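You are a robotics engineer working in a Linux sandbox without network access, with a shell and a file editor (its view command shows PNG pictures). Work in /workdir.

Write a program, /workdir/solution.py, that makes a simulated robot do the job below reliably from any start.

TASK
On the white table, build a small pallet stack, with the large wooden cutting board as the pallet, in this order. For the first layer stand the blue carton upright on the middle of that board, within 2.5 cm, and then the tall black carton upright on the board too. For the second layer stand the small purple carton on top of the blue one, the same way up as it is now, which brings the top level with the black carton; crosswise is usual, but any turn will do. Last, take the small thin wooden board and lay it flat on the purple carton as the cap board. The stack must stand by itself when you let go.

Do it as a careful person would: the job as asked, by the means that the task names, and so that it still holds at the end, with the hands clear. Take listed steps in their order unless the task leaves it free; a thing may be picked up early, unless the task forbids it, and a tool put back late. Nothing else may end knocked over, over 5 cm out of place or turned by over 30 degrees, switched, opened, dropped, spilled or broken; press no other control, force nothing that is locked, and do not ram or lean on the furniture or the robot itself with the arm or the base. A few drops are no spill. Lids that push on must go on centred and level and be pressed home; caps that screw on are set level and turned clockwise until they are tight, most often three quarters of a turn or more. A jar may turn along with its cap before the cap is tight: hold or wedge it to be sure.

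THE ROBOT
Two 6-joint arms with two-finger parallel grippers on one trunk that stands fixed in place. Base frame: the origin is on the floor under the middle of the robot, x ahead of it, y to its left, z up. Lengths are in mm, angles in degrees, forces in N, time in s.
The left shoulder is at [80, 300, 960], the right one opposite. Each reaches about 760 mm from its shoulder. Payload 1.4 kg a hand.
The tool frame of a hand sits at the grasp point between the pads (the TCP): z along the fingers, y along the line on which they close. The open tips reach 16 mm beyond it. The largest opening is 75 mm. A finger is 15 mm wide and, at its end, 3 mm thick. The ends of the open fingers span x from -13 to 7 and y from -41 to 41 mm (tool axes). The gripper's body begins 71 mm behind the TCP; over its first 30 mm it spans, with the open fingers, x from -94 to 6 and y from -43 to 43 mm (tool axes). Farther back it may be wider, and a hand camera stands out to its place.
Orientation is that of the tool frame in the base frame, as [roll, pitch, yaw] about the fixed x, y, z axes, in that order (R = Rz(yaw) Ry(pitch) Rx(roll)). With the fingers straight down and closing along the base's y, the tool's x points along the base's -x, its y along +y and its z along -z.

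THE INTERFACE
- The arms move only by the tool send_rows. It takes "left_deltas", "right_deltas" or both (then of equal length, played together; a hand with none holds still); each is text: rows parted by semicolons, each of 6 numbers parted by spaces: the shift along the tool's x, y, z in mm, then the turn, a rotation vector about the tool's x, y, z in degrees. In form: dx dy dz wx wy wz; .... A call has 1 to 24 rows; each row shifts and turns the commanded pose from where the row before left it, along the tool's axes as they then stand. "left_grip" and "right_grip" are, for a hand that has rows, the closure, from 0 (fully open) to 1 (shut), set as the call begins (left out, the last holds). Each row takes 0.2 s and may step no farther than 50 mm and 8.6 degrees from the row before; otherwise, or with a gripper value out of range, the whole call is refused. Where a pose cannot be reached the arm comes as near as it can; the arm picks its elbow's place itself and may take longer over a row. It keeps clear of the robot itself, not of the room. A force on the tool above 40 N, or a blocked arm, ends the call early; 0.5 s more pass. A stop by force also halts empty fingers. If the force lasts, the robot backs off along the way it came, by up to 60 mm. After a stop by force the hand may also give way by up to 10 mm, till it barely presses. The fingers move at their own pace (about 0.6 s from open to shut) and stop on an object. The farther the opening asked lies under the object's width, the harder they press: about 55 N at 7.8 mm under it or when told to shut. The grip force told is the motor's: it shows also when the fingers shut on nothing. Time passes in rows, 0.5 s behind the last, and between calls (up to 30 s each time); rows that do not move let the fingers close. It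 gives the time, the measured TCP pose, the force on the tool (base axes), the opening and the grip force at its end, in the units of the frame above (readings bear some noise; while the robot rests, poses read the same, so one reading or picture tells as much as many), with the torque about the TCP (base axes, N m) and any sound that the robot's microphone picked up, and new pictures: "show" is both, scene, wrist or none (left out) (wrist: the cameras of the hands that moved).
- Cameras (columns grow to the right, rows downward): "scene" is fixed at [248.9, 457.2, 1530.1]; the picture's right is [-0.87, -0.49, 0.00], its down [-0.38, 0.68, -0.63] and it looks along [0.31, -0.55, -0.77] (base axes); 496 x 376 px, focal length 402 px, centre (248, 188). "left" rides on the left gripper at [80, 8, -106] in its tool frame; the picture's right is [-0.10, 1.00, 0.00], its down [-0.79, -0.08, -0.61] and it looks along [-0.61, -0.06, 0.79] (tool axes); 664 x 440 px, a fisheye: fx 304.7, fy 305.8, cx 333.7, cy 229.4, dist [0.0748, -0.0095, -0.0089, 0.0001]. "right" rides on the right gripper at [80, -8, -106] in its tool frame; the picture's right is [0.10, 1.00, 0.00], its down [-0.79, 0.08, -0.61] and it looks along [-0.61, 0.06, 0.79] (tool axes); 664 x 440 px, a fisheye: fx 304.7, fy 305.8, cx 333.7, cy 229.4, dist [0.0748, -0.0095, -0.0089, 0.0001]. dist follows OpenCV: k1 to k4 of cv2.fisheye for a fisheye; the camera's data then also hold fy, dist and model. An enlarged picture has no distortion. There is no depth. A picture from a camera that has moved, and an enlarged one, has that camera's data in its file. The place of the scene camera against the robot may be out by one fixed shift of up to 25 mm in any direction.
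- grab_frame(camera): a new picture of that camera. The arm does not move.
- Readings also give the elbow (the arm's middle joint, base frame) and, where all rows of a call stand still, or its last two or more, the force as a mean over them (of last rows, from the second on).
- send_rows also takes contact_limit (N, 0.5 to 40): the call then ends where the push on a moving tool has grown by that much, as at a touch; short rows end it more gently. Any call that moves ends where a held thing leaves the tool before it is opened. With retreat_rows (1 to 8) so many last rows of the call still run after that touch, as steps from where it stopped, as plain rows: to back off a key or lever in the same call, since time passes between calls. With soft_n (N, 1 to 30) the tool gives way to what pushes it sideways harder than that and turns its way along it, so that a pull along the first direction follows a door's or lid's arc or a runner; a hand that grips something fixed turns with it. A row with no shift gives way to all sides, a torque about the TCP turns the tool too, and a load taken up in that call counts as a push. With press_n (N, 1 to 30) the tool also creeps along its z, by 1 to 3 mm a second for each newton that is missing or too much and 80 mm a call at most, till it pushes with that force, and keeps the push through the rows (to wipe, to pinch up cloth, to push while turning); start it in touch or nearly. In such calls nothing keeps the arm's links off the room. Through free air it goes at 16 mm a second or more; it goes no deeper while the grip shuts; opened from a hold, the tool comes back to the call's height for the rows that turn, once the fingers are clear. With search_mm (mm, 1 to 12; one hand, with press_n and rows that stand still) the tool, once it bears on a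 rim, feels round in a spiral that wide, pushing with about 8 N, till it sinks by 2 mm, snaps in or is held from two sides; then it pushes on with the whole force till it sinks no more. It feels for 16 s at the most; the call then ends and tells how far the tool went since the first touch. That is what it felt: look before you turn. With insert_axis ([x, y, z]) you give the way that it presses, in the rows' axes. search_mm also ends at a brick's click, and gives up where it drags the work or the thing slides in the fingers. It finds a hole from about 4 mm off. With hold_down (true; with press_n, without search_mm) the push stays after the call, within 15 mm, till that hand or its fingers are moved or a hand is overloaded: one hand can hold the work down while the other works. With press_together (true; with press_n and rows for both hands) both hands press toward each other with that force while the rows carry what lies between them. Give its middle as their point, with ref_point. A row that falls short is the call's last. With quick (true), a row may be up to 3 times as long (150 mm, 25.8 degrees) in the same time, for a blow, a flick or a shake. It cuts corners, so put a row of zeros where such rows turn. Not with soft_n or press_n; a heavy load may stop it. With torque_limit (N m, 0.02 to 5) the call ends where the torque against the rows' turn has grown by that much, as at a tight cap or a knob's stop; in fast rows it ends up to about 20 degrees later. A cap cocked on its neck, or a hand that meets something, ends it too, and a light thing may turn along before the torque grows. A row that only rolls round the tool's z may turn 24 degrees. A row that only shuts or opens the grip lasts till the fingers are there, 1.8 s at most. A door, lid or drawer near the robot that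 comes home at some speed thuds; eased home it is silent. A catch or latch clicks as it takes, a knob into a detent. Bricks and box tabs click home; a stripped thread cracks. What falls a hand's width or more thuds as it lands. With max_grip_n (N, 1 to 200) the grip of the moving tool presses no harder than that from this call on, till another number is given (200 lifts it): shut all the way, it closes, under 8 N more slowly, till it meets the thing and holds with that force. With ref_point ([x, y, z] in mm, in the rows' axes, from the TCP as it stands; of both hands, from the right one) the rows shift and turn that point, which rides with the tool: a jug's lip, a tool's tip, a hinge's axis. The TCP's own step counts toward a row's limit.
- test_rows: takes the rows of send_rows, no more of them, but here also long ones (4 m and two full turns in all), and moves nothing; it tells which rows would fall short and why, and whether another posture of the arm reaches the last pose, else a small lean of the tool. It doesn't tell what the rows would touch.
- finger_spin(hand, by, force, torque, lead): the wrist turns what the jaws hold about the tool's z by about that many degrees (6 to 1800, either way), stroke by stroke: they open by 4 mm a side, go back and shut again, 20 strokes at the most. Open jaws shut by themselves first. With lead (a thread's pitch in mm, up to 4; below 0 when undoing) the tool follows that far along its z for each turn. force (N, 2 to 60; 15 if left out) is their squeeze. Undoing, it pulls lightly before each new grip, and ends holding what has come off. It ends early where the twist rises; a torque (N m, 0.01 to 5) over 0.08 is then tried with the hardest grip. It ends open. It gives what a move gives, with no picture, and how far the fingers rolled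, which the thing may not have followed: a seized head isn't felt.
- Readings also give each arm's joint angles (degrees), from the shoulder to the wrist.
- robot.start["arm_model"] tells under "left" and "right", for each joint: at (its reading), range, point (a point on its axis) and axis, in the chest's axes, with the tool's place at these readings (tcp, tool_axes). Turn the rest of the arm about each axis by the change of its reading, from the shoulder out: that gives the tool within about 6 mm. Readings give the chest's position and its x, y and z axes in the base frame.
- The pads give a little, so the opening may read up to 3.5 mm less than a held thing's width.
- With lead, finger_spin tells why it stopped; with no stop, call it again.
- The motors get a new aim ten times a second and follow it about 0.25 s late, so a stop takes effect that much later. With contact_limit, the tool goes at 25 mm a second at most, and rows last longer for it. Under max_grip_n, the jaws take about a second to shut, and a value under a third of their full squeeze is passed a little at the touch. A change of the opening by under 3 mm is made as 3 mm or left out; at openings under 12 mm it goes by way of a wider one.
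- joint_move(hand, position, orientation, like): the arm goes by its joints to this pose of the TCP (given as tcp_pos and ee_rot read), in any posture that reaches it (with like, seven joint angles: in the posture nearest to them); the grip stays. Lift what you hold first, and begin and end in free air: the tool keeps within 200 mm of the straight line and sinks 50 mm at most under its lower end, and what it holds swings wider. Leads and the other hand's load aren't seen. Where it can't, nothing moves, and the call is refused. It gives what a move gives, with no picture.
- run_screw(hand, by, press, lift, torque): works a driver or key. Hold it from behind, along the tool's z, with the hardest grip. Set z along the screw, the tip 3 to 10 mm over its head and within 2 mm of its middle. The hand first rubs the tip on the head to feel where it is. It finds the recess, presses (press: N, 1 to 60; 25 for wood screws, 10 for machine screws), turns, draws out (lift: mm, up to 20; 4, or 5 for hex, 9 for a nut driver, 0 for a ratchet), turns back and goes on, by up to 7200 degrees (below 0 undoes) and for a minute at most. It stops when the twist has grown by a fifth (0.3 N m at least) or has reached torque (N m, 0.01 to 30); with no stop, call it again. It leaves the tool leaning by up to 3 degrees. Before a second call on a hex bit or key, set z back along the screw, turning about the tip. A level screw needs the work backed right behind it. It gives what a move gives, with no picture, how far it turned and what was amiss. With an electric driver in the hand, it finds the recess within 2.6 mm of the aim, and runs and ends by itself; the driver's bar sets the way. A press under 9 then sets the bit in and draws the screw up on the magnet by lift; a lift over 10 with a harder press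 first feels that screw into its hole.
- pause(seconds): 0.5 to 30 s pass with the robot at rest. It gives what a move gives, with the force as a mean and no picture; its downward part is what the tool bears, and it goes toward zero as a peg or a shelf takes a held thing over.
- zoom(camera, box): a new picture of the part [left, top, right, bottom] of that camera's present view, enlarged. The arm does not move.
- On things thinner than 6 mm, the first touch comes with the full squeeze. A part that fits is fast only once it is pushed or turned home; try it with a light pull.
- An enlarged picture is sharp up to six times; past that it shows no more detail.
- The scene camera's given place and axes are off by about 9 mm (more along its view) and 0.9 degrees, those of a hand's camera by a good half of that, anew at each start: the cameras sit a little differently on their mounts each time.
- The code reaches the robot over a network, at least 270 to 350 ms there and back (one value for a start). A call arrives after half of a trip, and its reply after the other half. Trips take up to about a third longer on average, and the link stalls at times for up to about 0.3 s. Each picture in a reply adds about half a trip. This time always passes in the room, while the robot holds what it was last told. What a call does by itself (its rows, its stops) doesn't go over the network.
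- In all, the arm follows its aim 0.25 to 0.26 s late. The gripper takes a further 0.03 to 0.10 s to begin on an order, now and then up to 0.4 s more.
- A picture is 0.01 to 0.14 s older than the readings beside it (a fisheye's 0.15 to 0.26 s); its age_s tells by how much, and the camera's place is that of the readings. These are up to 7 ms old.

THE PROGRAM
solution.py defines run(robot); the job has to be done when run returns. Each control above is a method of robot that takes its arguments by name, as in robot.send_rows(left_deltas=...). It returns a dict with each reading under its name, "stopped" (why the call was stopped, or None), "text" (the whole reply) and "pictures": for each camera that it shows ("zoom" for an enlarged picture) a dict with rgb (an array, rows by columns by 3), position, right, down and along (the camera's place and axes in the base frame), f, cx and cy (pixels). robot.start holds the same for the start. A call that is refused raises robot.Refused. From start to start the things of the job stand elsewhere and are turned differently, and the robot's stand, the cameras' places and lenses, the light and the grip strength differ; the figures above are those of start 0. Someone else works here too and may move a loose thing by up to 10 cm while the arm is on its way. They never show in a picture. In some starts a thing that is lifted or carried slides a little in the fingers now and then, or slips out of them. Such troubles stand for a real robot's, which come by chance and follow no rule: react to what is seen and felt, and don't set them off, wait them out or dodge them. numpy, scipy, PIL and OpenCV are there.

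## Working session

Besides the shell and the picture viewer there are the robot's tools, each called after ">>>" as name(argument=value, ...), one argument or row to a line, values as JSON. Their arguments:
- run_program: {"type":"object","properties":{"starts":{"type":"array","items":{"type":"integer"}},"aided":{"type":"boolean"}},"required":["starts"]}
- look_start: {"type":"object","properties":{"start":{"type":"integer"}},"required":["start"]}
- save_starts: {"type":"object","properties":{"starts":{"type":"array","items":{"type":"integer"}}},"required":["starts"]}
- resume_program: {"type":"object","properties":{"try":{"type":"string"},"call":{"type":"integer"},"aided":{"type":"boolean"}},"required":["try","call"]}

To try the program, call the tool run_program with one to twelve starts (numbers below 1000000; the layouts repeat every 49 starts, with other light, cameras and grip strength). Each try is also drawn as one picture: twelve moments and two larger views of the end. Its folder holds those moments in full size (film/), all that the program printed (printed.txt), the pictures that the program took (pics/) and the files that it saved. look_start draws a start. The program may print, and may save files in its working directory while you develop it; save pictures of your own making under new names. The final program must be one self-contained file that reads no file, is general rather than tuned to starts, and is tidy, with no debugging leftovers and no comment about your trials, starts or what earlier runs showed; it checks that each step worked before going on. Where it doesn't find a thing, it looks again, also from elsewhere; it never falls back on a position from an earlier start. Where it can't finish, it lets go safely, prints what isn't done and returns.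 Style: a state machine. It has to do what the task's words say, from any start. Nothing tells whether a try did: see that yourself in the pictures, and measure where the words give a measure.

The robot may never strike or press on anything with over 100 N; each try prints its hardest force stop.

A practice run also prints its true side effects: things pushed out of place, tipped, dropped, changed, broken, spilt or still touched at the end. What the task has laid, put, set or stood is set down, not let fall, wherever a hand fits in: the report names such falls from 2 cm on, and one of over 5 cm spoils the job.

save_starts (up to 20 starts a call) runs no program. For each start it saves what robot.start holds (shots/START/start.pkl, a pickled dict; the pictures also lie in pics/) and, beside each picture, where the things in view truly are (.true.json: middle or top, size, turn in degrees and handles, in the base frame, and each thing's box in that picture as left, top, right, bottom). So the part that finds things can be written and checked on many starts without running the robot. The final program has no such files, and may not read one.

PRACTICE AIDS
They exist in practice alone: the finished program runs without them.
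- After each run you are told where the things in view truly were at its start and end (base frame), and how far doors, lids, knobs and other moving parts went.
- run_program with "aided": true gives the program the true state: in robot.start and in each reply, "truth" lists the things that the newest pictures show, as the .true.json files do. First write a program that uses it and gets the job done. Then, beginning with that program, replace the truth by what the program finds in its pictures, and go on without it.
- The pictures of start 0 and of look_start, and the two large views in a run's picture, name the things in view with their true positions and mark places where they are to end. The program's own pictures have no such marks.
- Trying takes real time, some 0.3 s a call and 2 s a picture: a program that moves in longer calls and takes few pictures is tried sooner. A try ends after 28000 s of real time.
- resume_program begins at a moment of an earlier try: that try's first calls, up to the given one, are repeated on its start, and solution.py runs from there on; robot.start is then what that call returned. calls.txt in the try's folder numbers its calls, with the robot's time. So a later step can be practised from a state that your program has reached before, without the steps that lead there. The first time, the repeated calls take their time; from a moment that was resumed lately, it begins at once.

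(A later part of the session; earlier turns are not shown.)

```bash
cd /workdir; cat dev/p4_arm.py
```

```text
from p3_vision import *  #DEV


# ---------------------------------------------------------------- moving an arm

STILL = "0 0 0 0 0 0"


class Stopped(Exception):
    """The robot ended a move early."""


class Arm:
    """One arm: what it was told, what it reads, and how its true pose differs from the reading."""

    # The errors: joint offsets, a twist of the arm's base, one of its tool, and one there that changes with posture.
    SPREAD = np.repeat([0.6, 2.4, 8.0, 0.7, 0.85, 0.25, 1.9, 0.25], 3)
    DRAG = np.array([0.22, 0.82, 0.34, 0.3, 0.33, 0.28])     # how far friction holds each joint behind its command
    GIVE = np.array([0.0, 0.42, 0.44, 2.9, 2.9, 2.5])        # and how far each gives, in degrees for a N m

    def __init__(self, side, reply):
        self.side = side
        self.read(reply)
        self.restart()
        self.weight, self.borne, self.load_middle = 0.0, 0.0, np.zeros((1, 3))
        self.adrift = False             # whether a stop has left the robot's aim unknown
        self.errors, self.covariance, self.seen_at = np.zeros(24), np.diag(self.SPREAD ** 2), self.q
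        self.mount = inverse(self.reading) @ camera_pose(reply["pictures"][side])
        self.tint = None

    def read(self, reply):
        R = Rotation.from_euler("xyz", reply[self.side + "_ee_rot"], degrees=True).as_matrix()
        self.reading = pose(R, reply[self.side + "_tcp_pos"])
        self.q = joints_for(self.side, self.reading)
        if np.isnan(self.q).any():
            self.q = np.delete(np.array(reply[self.side + "_joint angles"], float), 2)
        self.opening = float(reply[self.side + "_opening"])

    def restart(self):
        """Count rows from the present pose."""
        self.command, self.due, self.way, self.surplus = self.reading, None, np.zeros(6), np.zeros(6)

    def bear(self, weight, middle=None):
        """In the course of the next move, come to make up for this weight (N) at this point of the tool frame."""
        self.weight, self.due, self.surplus = weight, None, np.zeros(6)
        if middle is not None:
            self.load_middle = middle[None]

    def drag(self, q):
        """The shoulder's friction grows with the reach."""
        return self.DRAG * [1, np.linalg.norm((skeleton(self.side, q)[1][3] - shoulder_axis(self.side))[:2]) / 500, 1, 1, 1, 1]

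    def sag(self, q, weight):
        heights = carry(skeleton(self.side, q + np.eye(7, 6))[0], self.load_middle)[:, 0, 2]
        return self.GIVE * weight * np.degrees(heights[:6] - heights[6]) / 1000

    def corrections(self, errors):
        pivot = pose(p=shoulder_axis(self.side))
        return nudged(pivot, errors[6:12]) @ inverse(pivot), nudged(np.eye(4), errors[12:18] + errors[18:])

    def place(self, q, errors=None):
        """The true tool pose and points of the arm at the joint readings q."""
        errors = self.errors if errors is None else errors
        base, tool = self.corrections(errors)
        T, points = skeleton(self.side, q + errors[:6])
        return base @ T @ tool, carry(base, points)

    def hand(self):
        return self.place(self.q)[0]

    def joints(self, T):
        """The joint readings that truly put the tool at T."""
        base, tool = self.corrections(self.errors)
        return joints_for(self.side, inverse(base) @ T @ inverse(tool)) - self.errors[:6]

    def sensitivity(self, q):
        T = self.place(q)[0]
        return np.stack([twist_between(T, self.place(q, self.errors + 0.01 * e)[0]) for e in np.eye(24)], 1) / 0.01

    def fade(self, q):
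        """Forget the posture's share of the error, the more the farther the arm has gone since it was last seen."""
        keep = np.r_[np.ones(18), np.full(6, np.exp(-0.005 - np.linalg.norm(q - self.seen_at) / 40))]
        self.errors = self.errors * keep
        self.covariance = self.covariance * np.outer(keep, keep) + np.diag((1 - keep ** 2) * self.SPREAD ** 2)
        self.seen_at = q

    def expected_frame(self):
        """The hand's frame, as far as it is known before a picture is fitted."""
        self.fade(self.q)
        H = self.sensitivity(self.q)
        return Frame(self.hand()).expect(H @ self.covariance @ H.T)

    def learn(self, q, frame, information):
        """Take in what a fit found for the hand's frame at the joint readings q."""
        self.fade(q)
        stiffness = np.linalg.inv(frame.covariance)
        seen = information - stiffness
        start, gain = self.errors, np.linalg.inv(self.covariance)
        for _ in range(2):
            H = self.sensitivity(q)
            miss = twist_between(self.place(q)[0], frame.T) + H @ (self.errors - start)
            self.covariance = np.linalg.inv(gain + H.T @ seen @ H)
            self.errors = start + self.covariance @ H.T @ (seen @ miss + stiffness @ twist_between(frame.prior, frame.T))

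    def rows(self, path):
        """The rows along a joint path. Each joint is led by its drag, its sag, and by what it has lately trailed beyond
        these; that surplus counts the less the farther the joint goes, and little once it turns back."""
        surplus = self.surplus if self.due is None else np.clip(self.surplus + 0.85 * (self.due - self.q), -2, 2)
        last, former_way, lines, self.due = self.q, self.way, [], path[-1]
        weights, self.borne = np.linspace(self.borne, self.weight, len(path) + 1)[1:], self.weight
        for q, weight in zip(path, weights):
            moving = np.abs(q - last) > 0.22
            self.way, last = np.where(moving, np.sign(q - last), self.way), np.where(moving, q, last)
            self.surplus = surplus * np.where(self.way == former_way, 0.55 + 0.45 * np.exp(-np.abs(q - self.q)), 0.25)
            told = np.clip(q + self.drag(q) * self.way + self.sag(q, weight) + self.surplus, JOINT_LOW + 0.5, JOINT_HIGH - 0.5)
            start, T = self.command, skeleton(self.side, told)[0]
            count = int(np.max(np.divide(apart(start, T), (48, 8.2)))) + 1
            for share in np.arange(1, count + 1) / count:
                before, self.command = self.command, nudged(start, share * twist_between(start, T))
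                lines.append(" ".join("%.3f" % v for v in twist_between(np.eye(4), inverse(before) @ self.command)))
        return lines


def paced(side, path, speed):
    """A dense joint path as calls of rows that begin and end gently; speed is the most mm in a row."""
    T = skeleton(side, path)[0]
    turns = Rotation.from_matrix(np.swapaxes(T[:-1, :3, :3], 1, 2) @ T[1:, :3, :3]).magnitude()
    steps = np.max([np.linalg.norm(np.diff(T[:, :3, 3], axis=0), axis=1), 5.5 * np.degrees(turns),
                    4.5 * np.abs(np.diff(path, axis=0)).max(1)], 0)
    along = np.r_[0, np.cumsum(steps + 1e-6)]
    count = int(along[-1] / speed * np.pi / 2) + 2
    calls = -(-count // 20)
    ease = 0.5 - 0.5 * np.cos(np.linspace(0, np.pi, -(-count // calls) + 1)[1:])
    return [np.stack([np.interp((k + ease) * along[-1] / calls, along, joint) for joint in path.T], 1) for k in range(calls)]


class Body:
    """The robot, with both its arms."""

    def __init__(self, robot):
        self.robot = robot
        self.arms = {side: Arm(side, robot.start) for side in SIDES}
        self.latest = None              # the arm that moved last, and where its hand came from

    def send(self, **arguments):
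        reply = self.robot.send_rows(**arguments)
        for arm in self.arms.values():
            arm.read(reply)
            if reply["stopped"] and arguments.get(arm.side + "_deltas", STILL) != STILL:
                arm.restart()
                arm.adrift = True
        if reply["stopped"]:
            raise Stopped(reply["stopped"])
        return reply

    def anchor(self, arm):
        """Set the robot's aim to where the arm is, so that rows count from a known pose again."""
        T, arm.adrift = skeleton(arm.side, arm.q + arm.sag(arm.q, arm.weight))[0], False
        try:
            reply = self.robot.joint_move(hand=arm.side, position=T[:3, 3].tolist(), like=np.insert(arm.q, 2, 0).tolist(),
                                          orientation=Rotation.from_matrix(T[:3, :3]).as_euler("xyz", degrees=True).tolist())
        except self.robot.Refused:
            return
        arm.read(reply)
        arm.restart()
        if not reply["stopped"]:
            arm.command, arm.borne = T, arm.weight

    def follow(self, arm, path, speed):
        """Move along a dense joint path. The joints are soft, so one that falls behind has met something."""
        self.latest = arm, arm.hand()
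        if arm.adrift:
            self.anchor(arm)
        for call in paced(arm.side, path, speed):
            rows = arm.rows(call)
            for first in range(0, len(rows), 24):
                self.send(**{arm.side + "_deltas": ";".join(rows[first:first + 24])})
            distance, angle = apart(arm.hand(), arm.place(call[-1])[0])
            NOTE(arm, call, distance, angle)  #DEV
            if distance > 25 or angle > 5:
                arm.bear(arm.weight)
                raise Stopped("the %s hand is held back" % arm.side)

    def line(self, arm, T, speed):
        """Move the tool straight to T."""
        start = arm.hand()
        way = twist_between(start, T)
        path = arm.joints(np.array([nudged(start, t * way) for t in np.linspace(0, 1, 15)]))
        if joint_room(path[1:]).min() < -1:
            raise Stopped("out of reach")
        self.follow(arm, np.r_[[arm.q], path[1:]], speed)

    def settle(self, arm, T, tolerance=2.0, tries=4):
        """Correct what the soft joints have left over. Gives how far the tool still is from T."""
        for _ in range(tries):
            distance, angle = apart(arm.hand(), T)
            if distance < tolerance and angle < 0.5 * tolerance:
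                break
            self.line(arm, T, 10)
        return apart(arm.hand(), T)[0]

    def back_off(self):
        """Take the hand that moved last a little way back."""
        if self.latest:
            arm, before = self.latest
            way = twist_between(arm.hand(), before)
            try:
                self.line(arm, nudged(arm.hand(), way * 25 / max(np.linalg.norm(way[:3]), 25)), 10)
            finally:
                self.latest = None

    def grip(self, arm, opening, force=200):
        """Move the fingers. Gives the force with which they press."""
        side = arm.side
        reply = self.send(**{side + "_deltas": ";".join([STILL] * 4), side + "_grip": 1 - opening / FULL_OPENING}, max_grip_n=force)
        return reply[side + "_grasp_force"]


NOTE = lambda *a: None  #DEV
```

```bash
cd /workdir; sed -n 1,270p dev/p5_plan.py
```

```text
from p4_arm import *  #DEV
from scipy.sparse.csgraph import dijkstra


# ---------------------------------------------------------------- keeping clear

STEPS = ("blue", "black", "purple", "cap")
SUPPORT = {"blue": "pallet", "black": "pallet", "purple": "blue", "cap": "purple"}
BEARERS = {"pallet": ("table",), "tin": ("table",), "blue": ("table", "pallet"), "black": ("table", "pallet"),
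           "purple": ("table", "pallet", "blue"), "cap": ("tin", "purple", "table", "pallet")}
OPENING = {"blue": 72.0, "black": FULL_OPENING, "purple": 58.0, "cap": 52.0}
HOVER = 20.0                    # how high a thing is held over what it leaves or is to stand on
DETOUR_COST = {"blue": 2, "black": 2, "purple": 2, "cap": 5}
SKINS = {name: SHAPES[name].skin() for name in STEPS}
BLADE = np.array([p for p in finger_points(0, 1) if p[1] == 0])         # a finger's inner face, midway between the two


def fixed_box(xs, ys, zs):
    low, high = np.transpose([xs, ys, zs])
    return block(*(high - low)), pose(p=(low + high) / 2)


STAND = [fixed_box((-150, 155), (-460, 460), (500, 875)), fixed_box((-100, 60), (-60, 60), (800, 1800))]
BESIDE_TABLE = [fixed_box((270, 900), (-1500, 1500), (-700, 1500)),         # the wall behind it
                fixed_box((-250, 250), (-350, 350), (-700, -20)),           # its own body
                fixed_box((-400, 270), (-500, 1200), (-700, -50)),          # all that lies well under its top
                fixed_box((-270, 270), (-1200, -490), (-700, 145)),         # the rack to its right
                fixed_box((-270, 270), (-1200, -600), (-700, 700))]         # what stands on that rack
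UNSEEN = [fixed_box((300, 1200), (-480, 400), (500, 965)), fixed_box((300, 1200), (-1000, 0), (500, 905))]


def watch_pose(side):
    """Where an idle hand waits: out of the way, with the table in view."""
    return pose(tool_axes(-33 * SIDES[side], 38), (300, 480 * SIDES[side], 1020))


def body_balls(arm, q, opening):
    """The arm and its hand at the joint readings q (..., 6), as balls."""
    T, points = arm.place(q)
    (hand, hand_radii), (links, link_radii) = hand_balls(opening), arm_balls(points)
    return np.concatenate([carry(T, hand), links], -2), np.r_[hand_radii, link_radii]


def gap(solids, centres, radii=0):
    """The least distance from each set of balls (..., k, 3) to the solids."""
    flat = np.ascontiguousarray(centres.reshape(-1, 3).T, np.float32)
    least = np.full(flat.shape[1], 500, np.float32)
    for solid, T in solids:
        A = inverse(T).astype(np.float32)
        least = np.minimum(least, solid.distance(*(A[:3, :3] @ flat + A[:3, 3:])))
    return (least.reshape(centres.shape[:-1]) - radii).min(-1)


class Room:
    """What one arm has to keep clear of: the things at these places, the furniture, and the other arm."""

    def __init__(self, arm, idle, places):
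        self.arm, self.places = arm, places
        self.solids = {name: (SHAPES[name], T) for name, T in places.items()}
        self.furniture = STAND + ([(s, places["table"] @ T) for s, T in BESIDE_TABLE] if places else UNSEEN)
        centres, radii = body_balls(idle, idle.joints(watch_pose(idle.side)), FULL_OPENING)
        self.furniture.append(fixed_box(*np.transpose([(centres - radii[:, None]).min(0), (centres + radii[:, None]).max(0)])))

    def without(self, *names):
        return [s for name, s in self.solids.items() if name not in names] + self.furniture

    def arm_gap(self, q, opening, ignore=None):
        return np.concatenate([np.zeros(0)] + [gap(self.without(ignore), *body_balls(self.arm, q[i:i + 100], opening))
                                               for i in range(0, len(q), 100)])

    def load_gap(self, name, poses):
        """The room round a carried thing. It may pass lower over the table and the pallet."""
        skin = carry(poses, SKINS[name])
        return np.minimum(gap(self.without(name, "table", "pallet"), skin), 1.25 * gap([self.solids["table"], self.solids["pallet"]], skin))


# ---------------------------------------------------------------- routes

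class Course:
    """The ways of an empty hand. Its states are joint readings."""

    WEIGHTS = np.array([9.0, 9.0, 7.0, 4.0, 3.5, 2.5])         # mm of travel for a unit of state

    def __init__(self, room):
        self.room, self.arm = room, room.arm

    def joints(self, states):
        return states

    def gaps(self, states, q):
        return self.room.arm_gap(q, self.arm.opening)

    def toll(self, states):
        return np.ones(len(states))

    def room_at(self, states):
        """The clearance in each state. A stretched arm counts as having little, a state out of reach as far less than none."""
        q = self.joints(states)
        ok = joint_room(q) > -0.5
        room = np.full(len(states), -999.0)
        if ok.any():
            room[ok] = np.minimum(self.gaps(states[ok], q[ok]), 2.5 * elbow_room(q[ok]))
        return room

    def between(self, a, b):
        return np.linspace(a, b, int(np.linalg.norm((b - a) * self.WEIGHTS) / 12) + 2)

    def escape(self, state, rng):
        """States that lead from this one up into the open."""
        chain = [state]
        for _ in range(12):
            tries = chain[-1] + 32 * unit(rng.normal(size=(50, 6))) / self.WEIGHTS
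            height = np.nan_to_num(skeleton(self.arm.side, self.joints(tries))[0][:, 2, 3])
            chain.append(tries[(np.minimum(self.room_at(tries), 40) + 0.2 * height).argmax()])
        return np.array(chain)

    def route(self, start, goals, hints=np.zeros((0, 6))):
        """Waypoints from the start to one of the goals, with as much room as can be had; None if there are none.
        The hints are states along an earlier way."""
        ends = np.r_[[start], goals]
        room = self.room_at(ends)
        rng = np.random.default_rng(0)
        outward = inward = None
        for margin, widening in ((35, 0.4), (35, 0.15), (24, 0.1), (14, 0.06), (9, 0.04)):
            def passable(states):
                distance = np.linalg.norm((states[:, None] - ends) * self.WEIGHTS, axis=2)
                return self.room_at(states) >= np.minimum(margin, (np.maximum(room, -30) - 2 + widening * distance).min(1))

            def sound(a, b):
                states = self.between(a, b)
                return np.abs(np.diff(self.joints(states), axis=0)).max() < 14 and passable(states[1:]).all()

            for goal in ends[1:]:
                if sound(start, goal):
                    return [start, goal]
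            if outward is None:
                outward, inward = self.escape(start, rng), np.concatenate([self.escape(goal, rng) for goal in goals])
            t = rng.uniform(-0.3, 1.3, (700, 1)).clip(0, 1)
            samples = (1 - t) * rng.choice(outward, 700) + t * rng.choice(inward, 700)
            samples += rng.normal(size=samples.shape) * rng.choice([8, 25, 60], (700, 1)) / self.WEIGHTS
            samples = np.r_[hints, outward[1:], inward[1:], samples]
            found = self.cheapest(np.r_[ends, samples[passable(samples)][:230]], len(ends), sound)
            if found is not None:
                return found
            for chain in ([start, *hints, goal] for goal in ends[1:] if len(hints)):
                if all(sound(a, b) for a, b in zip(chain, chain[1:])):
                    return chain
        return None

    def cheapest(self, nodes, ends, sound):
        """The cheapest chain of sound links from node 0 to one of the other ends. Links are tested as they come up."""
        toll = self.toll(nodes)
        length = np.linalg.norm((nodes[:, None] - nodes) * self.WEIGHTS, axis=2)
        cost = (length + length ** 2 / 1500) * (toll[:, None] + toll) / 2 + 60
        tested = set()
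        for _ in range(400):
            total, previous = dijkstra(cost, indices=0, return_predecessors=True)
            chain = [1 + int(total[1:ends].argmin())]
            if np.isinf(total[chain[0]]):
                break
            while chain[0]:
                chain.insert(0, int(previous[chain[0]]))
            links = [link for link in zip(chain, chain[1:]) if link not in tested]
            tested.update(links)
            broken = [(a, b) for a, b in links if not sound(nodes[a], nodes[b])]
            for a, b in broken:
                cost[a, b] = cost[b, a] = np.inf
            if not broken:
                return list(nodes[chain])
        return None


class LoadedCourse(Course):
    """The ways of a hand that carries a thing, upright and low. Its states are the thing's place, yaw and lean."""

    WEIGHTS = np.array([1.0, 1.0, 1.0, 2.5, 20.0, 20.0])

    def __init__(self, room, name, grasp):
        super().__init__(room)
        self.name, self.grasp = name, grasp

    @staticmethod
    def poses(states):
        return pose(turn(2, states[:, 3]) @ turn(1, states[:, 4]) @ turn(0, states[:, 5]), states[:, :3])

    @staticmethod
    def state(T):
        return np.r_[T[:3, 3], Rotation.from_matrix(T[:3, :3]).as_euler("ZYX", degrees=True)]

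    def joints(self, states):
        return self.arm.joints(self.poses(states) @ self.grasp)

    def gaps(self, states, q):
        return np.minimum(self.room.arm_gap(q, self.arm.opening, self.name), self.room.load_gap(self.name, self.poses(states)))

    def toll(self, states):
        return 1 + (states[:, 2] - states[:, 2].min()) / 80 + np.hypot(states[:, 4], states[:, 5]) / 10

    def route_between(self, start, goal, earlier):
        """Waypoints from one pose of the thing to another, turning it either way round. An earlier way gives hints."""
        start, goal, hints = self.state(start), self.state(goal), earlier[::2].copy()
        hints[:, 3] += 360 * np.round((start[3] - hints[:1, 3]) / 360)
        swing = (goal[3] - start[3] + 180) % 360 - 180
        swings = [swing] + ([swing - 360 * np.sign(swing)] if abs(swing) > 90 else [])
        return self.route(start, [np.r_[goal[:3], start[3] + s, goal[4:]] for s in swings], hints)


# ---------------------------------------------------------------- grasps

def carton_grasps(name, depths, offsets):
    """Tool poses on a carton, across its narrow side, and what each costs. A deep hold near the middle is best."""
    heading, tilt, back, depth = grid((0, 180), range(-50, 81, 10), offsets, depths).T
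    places = (turn(2, heading) @ np.c_[-back, 0 * back, SHAPES[name].half[2] - depth][..., None])[..., 0]
    costs = ((tilt - 15) / 55) ** 2 + ((np.abs(back) - np.abs(back).min()) / 12) ** 2 + (max(depths) - depth) / 9
    return pose(tool_axes(heading, tilt), places), costs


def board_grasps(name, inset):
    """Level tool poses round a board's rim, with one finger above it and one below, and what each costs."""
    x, y = SHAPES[name].half[:2] - inset
    poses, costs = [], []
    for p in np.unique(mirrored([(x, 0, 0), (x, y / 2, 0), (x, y, 0), (0.7 * x, y, 0), (0, y, 0)]) + 0.0, axis=0):
        for heading in range(0, 360, 10):
            ahead, aside, _ = -p @ turn(2, heading)
            if ahead > 0.6 * abs(aside):
                poses += [pose(tool_axes(heading, 90, roll), p) for roll in (90, -90)]
                costs += 2 * [(ahead / 90) ** 2 + (aside / 35) ** 2]
    return np.array(poses), np.array(costs)


def purchase(name, grasp):
    """How far the fingers reach in from the rim of the faces that they hold."""
    shape, (x, y, z) = SHAPES[name], carry(grasp, BLADE).T
    inward = shape.half[1] - np.abs(y) if name == "cap" else shape.half[2] - (shape.roof or 0) * shape.half[1] - z
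    return np.minimum(shape.half[0] - np.abs(x), inward).max()


def body_gap(name, poses):
    """How far all of the hand but its fingers stays from a thing, for tool poses in the thing's frame."""
    centres, radii = hand_balls(OPENING[name])
    return gap([(SHAPES[name], np.eye(4))], carry(poses, centres[radii > 0]), radii[radii > 0])


def roomy(name, poses, costs):
    ok = body_gap(name, poses) > 7
    return poses[ok], costs[ok]


GRASPS = {"blue": roomy("blue", *carton_grasps("blue", (26, 42), (0, 10, 20))),
          "black": roomy("black", *carton_grasps("black", (42, 54), (0, 15))),
          "purple": roomy("purple", *carton_grasps("purple", (18, 29), (-20, -10, 0, 10, 20))),
          "cap": roomy("cap", *board_grasps("cap", 22))}
END_GRASPS = {"purple": roomy("purple", *carton_grasps("purple", (10, 18, 29), (-42, 42)))}      # these can drag, not lift


def entries(name, grasps):
    """For each grasp, the ways for the open hand to come in, in the thing's frame: the tool's pose there (g, w), the
    shift from there to where the fingers are clear (g, w), and the costs. On a board the tool may dip a little."""
    slant, dip = grid((0, -55, 45), (0, 5, 10) if name == "cap" else (0,)).T
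    R = grasps[:, None, :3, :3]
    inner = grasps[:, None] @ pose(turn(0, dip * np.sign(grasps[:, 2, 1])[:, None]))
    ways = R @ np.c_[np.sin(np.radians(slant)), 0 * slant, -np.cos(np.radians(slant))][..., None]
    lengths = np.arange(20.0, 141, 7.5)
    slid = pose(R[:, :, None], grasps[:, None, None, :3, 3] + ways[:, :, None, :, 0] * lengths[:, None])
    clear = gap([(SHAPES[name], np.eye(4))], carry(slid, BLADE)) > (16 if name == "cap" else 23)
    clear &= np.logical_and.accumulate(body_gap(name, slid) > np.minimum(body_gap(name, grasps) - 1, 4)[:, None, None], 2)
    costs = np.where(clear.any(2), 0.3 * (slant != 0) + (dip / 5) ** 2 / 2 + lengths[clear.argmax(2)] / 100, np.inf)
    return inner, ways[..., 0] * lengths[clear.argmax(2)][..., None], costs
```

```bash
cd /workdir; sed -n 271,530p dev/p5_plan.py
```

```text
def shortfall(value, least, ample, scale):
    """A cost that begins under an ample value and is infinite under the least."""
    return np.where(value < least, np.inf, (np.maximum(ample - value, 0) / scale) ** 2)


def berths(room, name, poses, grasps, hover=HOVER, begun=False):
    """The cheapest way in to each grasp of a thing at each pose: its cost, and the tool's inner and outer pose.
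    A move that has begun may go nearer to the limits, and a hand that is nearly there keeps its dip."""
    inner, way, cost = entries(name, grasps)
    stages = np.stack([shifted(inner, f * way) for f in (0, 1, 0.5)], 2)
    T = poses[None, :, None, None] @ stages[:, None]
    T = np.concatenate([T, shifted(T[:, :, :, :1], hover * UP)], 3)
    q = room.arm.joints(T)
    cost = cost[:, None] + shortfall(joint_room(q).min(3), -0.5 if begun else 2, 12, 6)
    cost += shortfall(elbow_room(q).min(3), 2 if begun else 7, 25, 10)
    if begun:
        change = np.abs(T[:, :, :, 0, 2, 2] - room.arm.hand()[2, 2])
        cost += 30 * change * (np.linalg.norm(T[:, :, :, 0, :3, 3] - room.arm.hand()[:3, 3], axis=-1) < 120)
    for stage in range(4):
        live = np.isfinite(cost)
        cost[live] += 0.35 * shortfall(room.arm_gap(q[live][:, stage], OPENING[name], name), 1 if begun else 5, 28, 8)
    best = np.take_along_axis(T, cost.argmin(2)[:, :, None, None, None, None], 2)[:, :, 0]
    return cost.min(2), best[:, :, 0], best[:, :, 1]


# ---------------------------------------------------------------- places

def standing(name, support, T, x, y, yaw):
    """Poses of a thing upright on a support at pose T, at these places and turns in the support's axes."""
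    level = pose(turn(2, yaw_of(T)), T[:3, 3])
    return level @ pose(turn(2, yaw), np.stack(np.broadcast_arrays(x, y, SHAPES[support].half[2] + SHAPES[name].half[2]), -1))


def top_of(name, T):
    return carry(T, SHAPES[name].corners)[:, 2].max()


def bearer_of(name, T, places):
    """The thing on which one at pose T rests: the highest under its middle."""
    under = [n for n in BEARERS[name] if n in places and top_of(n, places[n]) < T[2, 3] + 3
             and (np.abs(carry(inverse(places[n]), T[None, :3, 3])[0, :2]) < SHAPES[n].half[:2]).all()]
    return max(under, key=lambda n: top_of(n, places[n]), default="table")


def topmost(name, places):
    """The uppermost of the things that rest on this one, or else itself."""
    loads = [n for n in STEPS if bearer_of(n, places[n], places) == name]
    return topmost(loads[0], places) if loads else name


def resting(name, inner, grasp, bearer, T):
    """The inner tool pose, raised so far that the thing in its grasp just rests on its bearer at pose T."""
    corners = carry(grasp @ inverse(inner) @ T, SHAPES[bearer].corners)
    return shifted(inner, (corners[:, 2].max() + SHAPES[name].half[2]) * UP) if name == "cap" else inner


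def footprint(name, yaw):
    """Half the extent in x and y of a thing that is turned by yaw."""
    return np.abs(turn(2, yaw)[..., :2, :2]) @ SHAPES[name].half[:2]


def within(support, T, name, poses, margin):
    """Whether a thing at these poses is so far inside the rim of a support at pose T."""
    corners = carry(inverse(T) @ poses, SHAPES[name].corners)
    return (np.abs(corners[..., :2]) < SHAPES[support].half[:2] - margin).all((-1, -2))


def stack_spots(name, places):
    """The poses in which a thing may join the stack, and what each costs."""
    support = SUPPORT[name]
    if name == "black":
        u, v, yaw = grid((-1, -0.6, 0, 0.6, 1), (-1, 0, 1), range(0, 360, 15)).T
        x, y = (np.c_[u, v] * (SHAPES[support].half[:2] - 11 - footprint(name, yaw))).T
        poses = standing(name, support, places[support], x, y, yaw)
        to_left = (poses[:, 1, 3] - places[support][1, 3]) / 100
        return poses, shortfall(np.hypot(x, y), 60, 110, 25) + 0.6 * (yaw % 90 > 0) + 0.5 * (1 - to_left)
    offsets = [(0, 0)] + ([(12, 0), (-12, 0), (0, 12), (0, -12)] if name == "blue" else [])
    if name == "cap":
        offsets.append(7 * unit(-carry(inverse(places[support]), places["black"][None, :3, 3])[0, :2]))
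    x, y, yaw = np.array([(*offset, a) for offset in offsets for a in range(0, 360, 10 if name == "cap" else 15)], float).T
    return standing(name, support, places[support], x, y, yaw), np.hypot(x, y) / 3 + 0.4 * (yaw % 90 > 0)


def waiting_spots(name, places):
    """Poses in which a thing may wait, and what each costs: a carton on the table, the first also on the pallet,
    and the cap board elsewhere on its tin."""
    if name == "cap":
        bearing, yaw = grid(range(0, 360, 45), range(0, 360, 15)).T
        spots = [standing(name, "tin", places["tin"], *(22 * turn(2, bearing)[:, :2, 0].T), yaw)]
    else:
        spots = []
        for support in ("table", "pallet") if name == STEPS[0] else ("table",):
            x, y = SHAPES[support].half[:2] - np.hypot(*SHAPES[name].half[:2]) - 8
            spread = grid(np.linspace(-x, x, int(x / 22) + 1), np.linspace(-y, y, int(y / 22) + 2), range(0, 360, 30))
            poses = standing(name, support, places[support], *spread.T)
            spots.append(poses[(support == "pallet") | (gap([(SHAPES["pallet"], places["pallet"])], carry(poses, SKINS[name])) > 12)])
    poses = np.concatenate(spots)
    return poses, np.linalg.norm(poses[:, :3, 3] - places[name][:3, 3], axis=1) / 200


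def crowding(name, poses, places):
    """The cost of other things being near a thing at each of these poses; what lies under it doesn't count."""
    under = (name, "table", "pallet", SUPPORT[name]) + (("tin",) if name == "cap" else ())
    room = gap([(SHAPES[n], T) for n, T in places.items() if n not in under], carry(poses, SKINS[name]))
    return shortfall(room, -1, 14, 4) if name == "cap" else shortfall(room, 12, 30, 10)


class Move:
    """One thing taken by one arm in one grasp to one pose, on the stack or aside."""

    def __init__(self, cost, side, name, grasp, target, serves, hover):
        self.cost, self.side, self.name, self.grasp, self.target = cost, side, name, grasp, target
        self.serves = serves            # for a move aside, the thing for which it makes way
        self.hover = hover              # 0 where the thing is dragged


class Planner:
    """Chooses arms, grasps and places."""

    def __init__(self, arms):
        self.arms = arms

    def room(self, side, places):
        return Room(self.arms[side], self.arms[other(side)], places)

    def berth(self, move, T, places):
        """The cost, the inner and the outer tool pose for a move's grasp of its thing at pose T."""
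        return [x[0, 0] for x in berths(self.room(move.side, places), move.name, T[None], move.grasp[None], move.hover, True)]

    def picks(self, side, name, places, hover=HOVER):
        """The best grasps of a thing where it stands, and their costs."""
        grasps, costs = (GRASPS if hover else END_GRASPS)[name]
        costs = costs + berths(self.room(side, places), name, places[name][None], grasps, hover)[0][:, 0]
        best = np.argsort(costs)[:min(32, np.isfinite(costs).sum())]
        return grasps[best], costs[best]

    def moves(self, name, places, poses, costs, held=None, serves=None, hover=HOVER):
        """The ways to bring a thing to these poses, cheapest first. held is (side, grasp) once it is in a hand."""
        costs = costs + crowding(name, poses, places)
        poses, costs = poses[np.isfinite(costs)], costs[np.isfinite(costs)]
        found = []
        for side in [held[0]] if held else SIDES:
            grasps, picks = (held[1][None], np.zeros(1)) if held else self.picks(side, name, places, hover)
            if len(grasps) and len(poses):
                total = picks[:, None] + costs + berths(self.room(side, places), name, poses, grasps, hover, bool(held))[0]
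                found += [Move(total[g, p], side, name, grasps[g], poses[p], serves, hover) for p, g in enumerate(total.argmin(0))
                          if np.isfinite(total[g, p])]
        return sorted(found, key=lambda move: move.cost)

    def stackings(self, name, places, held=None):
        return self.moves(name, places, *stack_spots(name, places), held)

    def outlook(self, steps, places):
        """What these steps would cost, each done in its cheapest way; one that has no way counts much."""
        total = 0.0
        for name in steps:
            moves = self.stackings(name, places)
            total += moves[0].cost if moves else 60
            places = {**places, name: moves[0].target if moves else stack_spots(name, places)[0][0]}
        return total

    def ranked(self, moves, steps, places, count):
        """The cheapest few moves that differ in their targets, in the order of their cost with the steps that follow."""
        few = []
        for move in moves:
            alike = [apart(move.target, m.target) for m in few if m.side == move.side]
            if len(few) < count and not any(d < 45 and (a < 25 or move.name == "black") for d, a in alike):
                few.append(move)
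        for move in few:
            move.cost += self.outlook(steps, {**places, move.name: move.target})
        return sorted(few, key=lambda move: move.cost)

    def direct(self, name, places, held=None):
        """The best moves of a thing onto the stack."""
        later = STEPS[STEPS.index(name) + 1:] if name != STEPS[0] else ()
        return self.ranked(self.stackings(name, places, held), later, places, 6)

    def options(self, name, places, detoured):
        """The moves toward stacking a thing, best first. Where the direct way is tight, making room may come first."""
        first = STEPS.index(name)
        if detoured or self.outlook([name], places) < 8:
            yield from self.direct(name, places)
        detours = self.drags(name, places) + [move for mover in STEPS[first:] for move in self.asides(mover, name, places)]
        usual = {n: self.outlook(STEPS[first:STEPS.index(n) + 1], places) for n in {move.name for move in detours}}
        detours.sort(key=lambda move: move.cost - usual[move.name] + DETOUR_COST[move.name])
        yield from (move for move in detours if move.cost + DETOUR_COST[move.name] < usual[move.name])
        yield from self.direct(name, places)
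        yield from detours

    def drags(self, name, places):
        """The best ways to slide a carton out of a tight place on the table."""
        if name not in END_GRASPS or bearer_of(name, places[name], places) != "table":
            return []
        twists = grid(*[np.arange(-90, 91, 30)] * 2, [0], [0], [0], (-30, 0, 30))
        ways = np.array([[nudged(places[name], share * twist) for share in np.linspace(0, 1, 6)] for twist in twists])
        room = gap([(SHAPES[n], T) for n, T in places.items() if n not in (name, "table")], carry(ways, SKINS[name]))
        ok = (room >= np.minimum(room[:, :1] - 0.5, 10)).all(1) & within("table", places["table"], name, ways[:, -1], 8)
        poses = ways[ok, -1]
        costs = np.linalg.norm(twists[ok], axis=1) / 100 + self.onward(name, poses, places)
        moves = [move for move in self.moves(name, places, poses, costs, None, name, 0)[:40] if self.can_drag(move, places)]
        return [move for move in self.ranked(moves, [name], places, 5) if move.cost < 60]

    def can_drag(self, move, places):
        room, start = self.room(move.side, places), places[move.name] @ move.grasp
        way = twist_between(start, move.target @ move.grasp)
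        q = room.arm.joints(np.array([nudged(start, share * way) for share in np.linspace(0, 1, 8)]))
        return joint_room(q).min() > 1 and room.arm_gap(q, OPENING[move.name], move.name).min() > 5

    def refuges(self, name, places, held=None, origin=None):
        """The handiest moves of a thing to where it can wait, or back to its origin, whatever is to come of it."""
        poses, costs = waiting_spots(name, places)
        if origin is not None:
            poses, costs = np.r_[poses, [origin]], np.r_[costs, 0]
        best = np.argsort(costs)[:600]
        return self.ranked(self.moves(name, places, poses[best], costs[best], held, name), [], places, 6)

    def asides(self, mover, name, places, held=None):
        """The best moves aside, of the named thing itself or of one in its way, after which it can be stacked."""
        poses, costs = waiting_spots(mover, places)
        if mover != name:
            costs = costs + self.hindrance(mover, poses, name, places)
        if mover != "cap" or mover == name:
            live = np.isfinite(costs + crowding(mover, poses, places))
            poses, costs = poses[live], costs[live] + self.onward(mover, poses[live], places)
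        best = np.argsort(costs)[:min(300, np.isfinite(costs).sum())]
        moves = self.moves(mover, places, poses[best], costs[best], held, name) if len(best) else []
        return [move for move in self.ranked(moves, STEPS[STEPS.index(name):STEPS.index(mover) + 1], places, 5) if move.cost < 60]

    def hindrance(self, mover, spots, name, places):
        """What stacking the named thing would cost with another one at each of these spots."""
        rest = {n: T for n, T in places.items() if n != mover}
        best = np.full(len(spots), np.inf)
        for side in SIDES:
            grasps, picks = self.picks(side, name, rest)
            if len(grasps):
                room, (poses, costs) = self.room(side, rest), stack_spots(name, rest)
                picks = picks + (costs + berths(room, name, poses, grasps)[0]).min(1)
                _, inner, outer = berths(room, name, rest[name][None], grasps)
                for g in np.flatnonzero(np.isfinite(picks)):
                    centres, radii = body_balls(room.arm, room.arm.joints(np.r_[inner[g], outer[g]]), OPENING[name])
                    near = gap([(SHAPES[mover], np.eye(4))], carry(inverse(spots), centres.reshape(-1, 3)), np.tile(radii, 2))
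                    best = np.minimum(best, picks[g] + shortfall(near, 6, 45, 15))
        return best

    def onward(self, name, spots, places):
        """What it would cost to stack a thing from each of these spots."""
        poses, costs = stack_spots(name, places)
        costs = costs + crowding(name, poses, places)
        few = np.argsort(costs)[:60]
        grasps, own = GRASPS[name]
        grasps, own = grasps[own < 3.5], own[own < 3.5]
        best = np.full(len(spots), np.inf)
        for side in SIDES if len(spots) else ():
            room = self.room(side, places)
            ends = own + (costs[few] + berths(room, name, poses[few], grasps)[0]).min(1)
            for g in np.argsort(ends)[:min(40 if name == "cap" else 10, np.isfinite(ends).sum())]:
                best = np.minimum(best, ends[g] + berths(room, name, spots, grasps[g:g + 1])[0][0])
        return best
```

```bash
cd /workdir; cat dev/p6_scene.py
```

```text
from p5_plan import *  #DEV


# ---------------------------------------------------------------- where the things are

AT_REST = [1.5, 1.5, 0.2, 0.03, 0.03, 1.0]          # spreads of a frame's twist: shift, then turn
UNTOUCHED = [0.2, 0.2, 0.2, 0.03, 0.03, 1.0]
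ROUGH = [15, 15, 0.2, 0.03, 0.03, 6]
IN_HAND = [3, 1.2, 3, 1.5, 4, 1.5]
WORK_ZONE = grid((300, 930), (-480, 360), (760, 900))
TABLE_GUESS = pose(p=(*WORK_ZONE.mean(0)[:2], TABLE_TOP - SHAPES["table"].half[2]))


def enough(expected, found):
    return found > 0.42 * expected


def squared(name, T):
    """The nearest pose, in the tool frame, in which a thing lies flat and in the middle between the pads."""
    across = T[:3, 2 if name == "cap" else 1]
    T = nudged(T, np.r_[0, 0, 0, np.degrees(np.cross(across, [0, np.sign(across[1]), 0]))])
    return shifted(T, [0, -T[1, 3], 0])


def search_starts(views, name, floors, near, reach, fallen):
    """Poses from which to search for a thing: on these floors, within reach of a place, and where its colour shows."""
    rests = [np.eye(3)] + ([turn(0, 90), turn(1, 90)] if fallen and name in CARTONS else [])
    poses = []
    for floor, T in floors:
        counts = np.ceil(SHAPES[floor].half[:2] / 50 - 0.01) + 2 * (floor == "table")
        cells = carry(T, grid(*[100 * (np.arange(n) - (n - 1) / 2) for n in counts], [SHAPES[floor].half[2]]))
        for cell in cells[np.linalg.norm(cells[:, :2] - near[:2], axis=1) < reach + 70]:
            for R in rests:
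                middle = cell + np.abs(R[2]) @ SHAPES[name].half * UP
                if shows(views, name, middle, 50):
                    poses += [pose(turn(2, yaw) @ R, middle) for yaw in range(0, 1 if name == "tin" else 180, 15)]
    return poses


class Shot:
    """A hand camera's picture, and how the robot stood for it."""

    def __init__(self, arm, picture, arms):
        self.arm, self.picture, self.q = arm, picture, arm.q
        self.postures = [(a, a.q, a.opening) for a in arms.values()]
        self.hand = arm.expected_frame()
        self.view = View(picture, Frame(arm.mount, self.hand))


def hide_robot(view, postures, own=None):
    """Mark in a view where the arms and hands are."""
    solids, centres, radii = [], [], []
    for arm, q, opening in postures:
        T, points = arm.place(q)
        solids += [(solid, view.camera.parent.T if arm is own else T) for solid in hand_solids(opening)]
        (links, link_radii), (hand, hand_radii) = arm_balls(points), hand_balls(opening)
        if arm is not own:
            centres += [links, carry(T, hand[-8:])]
            radii += [link_radii, hand_radii[-8:]]
    return view.mask_robot(solids, (np.concatenate(centres), np.concatenate(radii)))


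class Scene:
    """The things on the table and in the hand, as the cameras show them."""

    def __init__(self, body):
        self.body, self.arms = body, body.arms
        self.held, self.holder, self.first_grasp = None, None, None
        self.fixed = None
        self.forget()

    def forget(self):
        self.things, self.lost, self.vague = {}, set(), set()

    def places(self):
        return {name: self.holder.hand() @ frame.T if name == self.held else frame.T for name, frame in self.things.items()}

    def take(self, name, arm, grasp):
        self.held, self.holder, self.first_grasp = name, arm, grasp
        self.things[name] = Frame(squared(name, inverse(grasp)))

    def grasp(self):
        return inverse(self.things[self.held].T)

    def release(self):
        if self.held:
            name, T = self.held, self.places()[self.held]
            self.held, self.holder = None, None
            self.put(name, T)

    def put(self, name, T):
        """Take a thing to rest near T, flat on its nearest face."""
        T = levelled(T, T[:3, 3])
        if name != "table":
            places = self.places()
            bearer = bearer_of(name, T, places)
            T[2, 3] = top_of(bearer, places[bearer]) + np.abs(T[2, :3]) @ SHAPES[name].half
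        self.things[name] = Frame(T).expect(ROUGH)

    def shoot(self, *arms):
        reply = self.body.send(**{arm.side + "_deltas": STILL for arm in arms}, show="wrist")
        return [Shot(arm, reply["pictures"][arm.side], self.arms) for arm in arms]

    def overview(self):
        """The fixed camera's view of the table, enlarged."""
        picture = self.body.robot.start["pictures"]["scene"]
        whole = View(picture, Frame(camera_pose(picture)))
        uv = whole.project(WORK_ZONE)
        box = np.r_[np.maximum(uv.min(0), 0), np.minimum(uv.max(0), whole.size)]
        picture = self.body.robot.zoom(camera="scene", box=[int(v) for v in box])["pictures"]["zoom"]
        view = View(picture, Frame(camera_pose(picture)).expect([12, 12, 12, 0.9, 0.9, 0.9]))
        self.fixed = self.fixed or (view.camera, view.tint())
        view.camera, tint = self.fixed
        return hide_robot(view.balance(tint), [(arm, arm.q, arm.opening) for arm in self.arms.values()])

    def find(self, views, name, near=np.zeros(2), reach=np.inf, moved=False, bearers=None):
        """Search for a thing within reach of a place. True if it was found in a new pose."""
        floors = [(n, self.things[n].T) for n in bearers or BEARERS[name] if n in self.things and n != self.held]
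        T = search(views, name, self.things, search_starts(views, name, floors, near, reach, moved))
        return T is not None and self.adopt(views, name, [T], 2.3 if moved else 1)

    def find_table(self, views):
        T = search(views, "table", self.things, list(shifted(TABLE_GUESS, grid(*[(-100, 0, 100)] * 2, [0]))))
        return T is not None and self.adopt(views, "table", [T])

    def find_cap(self, views):
        """The cap board hides the tin that bears it, so it is sought first, at the tin's height."""
        floor = shifted(self.things["table"].T, 2 * SHAPES["tin"].half[2] * UP)
        T = search(views, "cap", self.things, search_starts(views, "cap", [("table", floor)], np.zeros(2), np.inf, False))
        if T is not None:
            self.put("tin", T)
            self.adopt(views, "cap", [T])

    def adopt(self, views, name, poses, doubt=1):
        """Fit a thing from each of these poses, and keep the best if its edges agree clearly better than the known pose's."""
        known = self.things.get(name)
        best = (3 * doubt + (max(self.rating(views, name), 0) * (1 + 0.15 * doubt) if known else 0), known)
        if name == "black":
            poses = poses + [T @ pose(R) for T in poses for R in (turn(2, (90, -20, 20)) if T[2, 2] > 0.7 else [turn(0, 180)])]
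        for T in poses:
            self.put(name, T)
            fit(views, self.things, [self.things[name]], (9, 6, 4, 3), [name])
            if not self.doubtful(views, name, 0.33):
                best = max(best, (self.rating(views, name), self.things[name]), key=lambda option: option[0])
        self.things[name] = best[1]
        if best[1] is None:
            del self.things[name]
        return best[1] is not known

    def rating(self, views, name):
        expected, found = agreement(views, name, self.things)
        return found - 0.2 * expected

    def survey(self, overview, shots):
        """Find all things and the errors of the arms, from the fixed camera's view and from shots of the open hands."""
        for arm in self.arms.values():
            own = [shot for shot in shots if shot.arm is arm]
            arm.tint = np.median([shot.view.tint() for shot in own], 0)
            arm.mount = calibrate_mount([shot.view.balance(arm.tint) for shot in own], arm.side, arm.mount)
            for shot in own:
                shot.view.camera = Frame(arm.mount, shot.hand)
                hide_robot(shot.view, shot.postures, arm)
        self.things = {"table": Frame(TABLE_GUESS)}
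        for name in ("pallet", "blue", "black", "purple"):
            self.find([overview], name, bearers=["table"])
        self.find_cap([overview])
        on_table = {name: frame for name, frame in self.things.items() if name != "table"}
        if len(on_table) < 3:
            return False
        for shot in shots:
            realign(shot.view, on_table, shot.hand, 9)
            fit([shot.view], on_table, [shot.hand])
        self.find_table([overview] + [shot.view for shot in shots if self.aligned(shot.view)])
        views = [overview] + [shot.view for shot in shots]
        cameras = [overview.camera] + [shot.hand for shot in shots]
        fit(views, self.things, cameras + list(self.things.values()), (8, 5, 4))
        if "cap" not in self.things or not enough(*agreement(views, "cap", self.things)):
            self.find_cap(views[1::2])
        for name in BEARERS:
            if name not in self.things or not enough(*agreement(views, name, self.things)):
                self.find(views[1::2], name)
        if "black" in self.things:
            self.adopt(views, "black", [self.things["black"].T])
        for shot in shots:
            if not self.aligned(shot.view):
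                shot.hand.T = shot.hand.prior
                realign(shot.view, self.things, shot.hand, 9)
        information = fit(views, self.things, cameras + list(self.things.values()))
        good = [shot for shot in shots if self.aligned(shot.view)]
        self.lost = {name for name in BEARERS if name not in self.things}
        DEBUG("survey", self, shots, views)  #DEV
        if self.lost or self.doubtful(views, "table", 0.3) or any(sum(shot.arm is arm for shot in good) < 2 for arm in self.arms.values()):
            return False
        for shot in good:
            shot.arm.learn(shot.q, shot.hand, information[shot.hand])
        return True

    def aligned(self, view):
        return enough(*np.sum([agreement([view], name, self.things) for name in self.things if name != "table"], 0))

    def possible(self, T):
        """Whether the held thing can lie so in the tool frame: no higher than it was taken, and not in what is below it."""
        places, hand = self.places(), self.things[self.held].parent.T
        bearer = bearer_of(self.held, places[self.held], places)
        height = (hand @ T)[..., 2, 3] - SHAPES[self.held].half[2] - top_of(bearer, places[bearer])
        return (height > -8) & (inverse(T)[..., 2, 3] > self.first_grasp[2, 3] - 7)

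    def find_in_hand(self, views):
        """Search the slides and swings that a thing can make between the fingers, and keep what fits best."""
        frame, hand = self.things[self.held], self.things[self.held].parent.T
        known = squared(self.held, frame.T)
        shifts = grid(np.arange(-42, 43, 3.5), [0], np.arange(-42, 43, 3.5))
        found = []
        for angle in (0, -4, 4, -8, 8, -13, 13, -19, 19, -26, 26, -34, 34, -43, 43):
            T = pose(turn(1, angle)) @ known
            scores = scan(views, self.held, self.things, hand @ T, shifts @ hand[:3, :3].T, 3) - 999 * ~self.possible(shifted(T, shifts))
            found.append((scores.max(), shifted(T, shifts[scores.argmax()])))
        ratings, poses = [], []
        for T in [known] + [T for _, T in sorted(found, key=lambda f: -f[0])[:3]]:
            fit(views, self.things, [frame.expect(IN_HAND, T)], (8, 5, 3), [self.held])
            ratings.append(self.rating(views, self.held) + (-999 * ~self.possible(frame.T) if poses else 2))
            poses.append(frame.T)
        frame.expect(IN_HAND, squared(self.held, poses[np.argmax(ratings)]))
        if self.held == "black":
            self.find_ends(views, known)

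    def find_ends(self, views, known):
        """The tall carton's ends are out of its own camera's sight. Slide it along itself till they show in the others."""
        frame, start = self.things[self.held], self.things[self.held].T
        as_before = (inverse(start) @ known)[2, 3]
        best = (-np.inf, start)
        for slide in np.arange(-44, 45, 4):
            frame.T = T = start @ pose(p=(0, 0, as_before + slide))
            if slide == 0 or self.possible(T):
                expected, found = agreement(views, self.held, self.things, frame.world()[:3, 2])
                best = max(best, (found - 0.4 * expected - 2 * (slide != 0) - abs(slide) / 30, T), key=lambda option: option[0])
        frame.expect(IN_HAND, best[1])

    def doubtful(self, views, name, share):
        expected, found = agreement(views, name, self.things)
        return expected > 15 and found < share * expected

    def plain(self, views, name):
        expected, found = agreement(views, name, self.things)
        return expected > 15 and enough(expected, found)

    def absent(self, views, name):
        """Whether other colours show where a thing should be."""
        X = carry(self.things[name].world(), 0.6 * SHAPES[name].half * grid(*[(-1, 0, 1)] * 3))
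        fits = []
        for view in views:
            uv = view.project(X)
            uv = uv[view.clear(name, X, uv, self.things)]
            fits += list(np.maximum(pick(view.colours[COLOUR[name]], uv), pick(view.colours["dark"], uv)))
        return len(fits) > 8 and np.mean(fits) < 0.5

    def insist_on(self, name):
        """Count a thing as lost unless the last look has shown it clearly."""
        self.lost |= self.vague & {name}

    def look(self, thorough=False):
        """Bring all poses up to date from the three cameras. What doesn't show in its place is sought nearby, or all over."""
        shots = self.shoot(*self.arms.values())
        views = [hide_robot(shot.view.balance(shot.arm.tint), shot.postures, shot.arm) for shot in shots] + [self.overview()]
        for name, frame in self.things.items():
            frame.expect(UNTOUCHED if name == "tin" else AT_REST)
        if self.held:
            self.things[self.held].parent = next(shot.hand for shot in shots if shot.arm is self.holder)
            self.find_in_hand(views)
        loose = [name for name in self.things if name != "table"]

        def adjust():
            free = [shot.hand for shot in shots] + [self.things[name] for name in loose]
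            for frame in free:
                frame.T = frame.prior
            return fit(views, self.things, free)

        information = adjust()
        for name in loose:
            if name != self.held and (name in self.lost or self.doubtful(views, name, 0.3 if name == "tin" else 0.55)):
                if self.find(views, name, self.things[name].T[:2, 3], np.inf if thorough else 130, moved=True):
                    self.things[name].expect(AT_REST)
                    information = adjust()
        self.vague = {name for name in loose if self.doubtful(views, name, 0.33)}
        self.lost = {name for name in loose if name not in ("tin", self.held) and
                     (name in self.vague and self.absent(views, name) or name in self.lost and not self.plain(views, name))}
        for shot in shots:
            shot.arm.learn(shot.q, shot.hand, information[shot.hand])
        DEBUG("look", self, shots, views)  #DEV


DEBUG = lambda *a: None  #DEV
```

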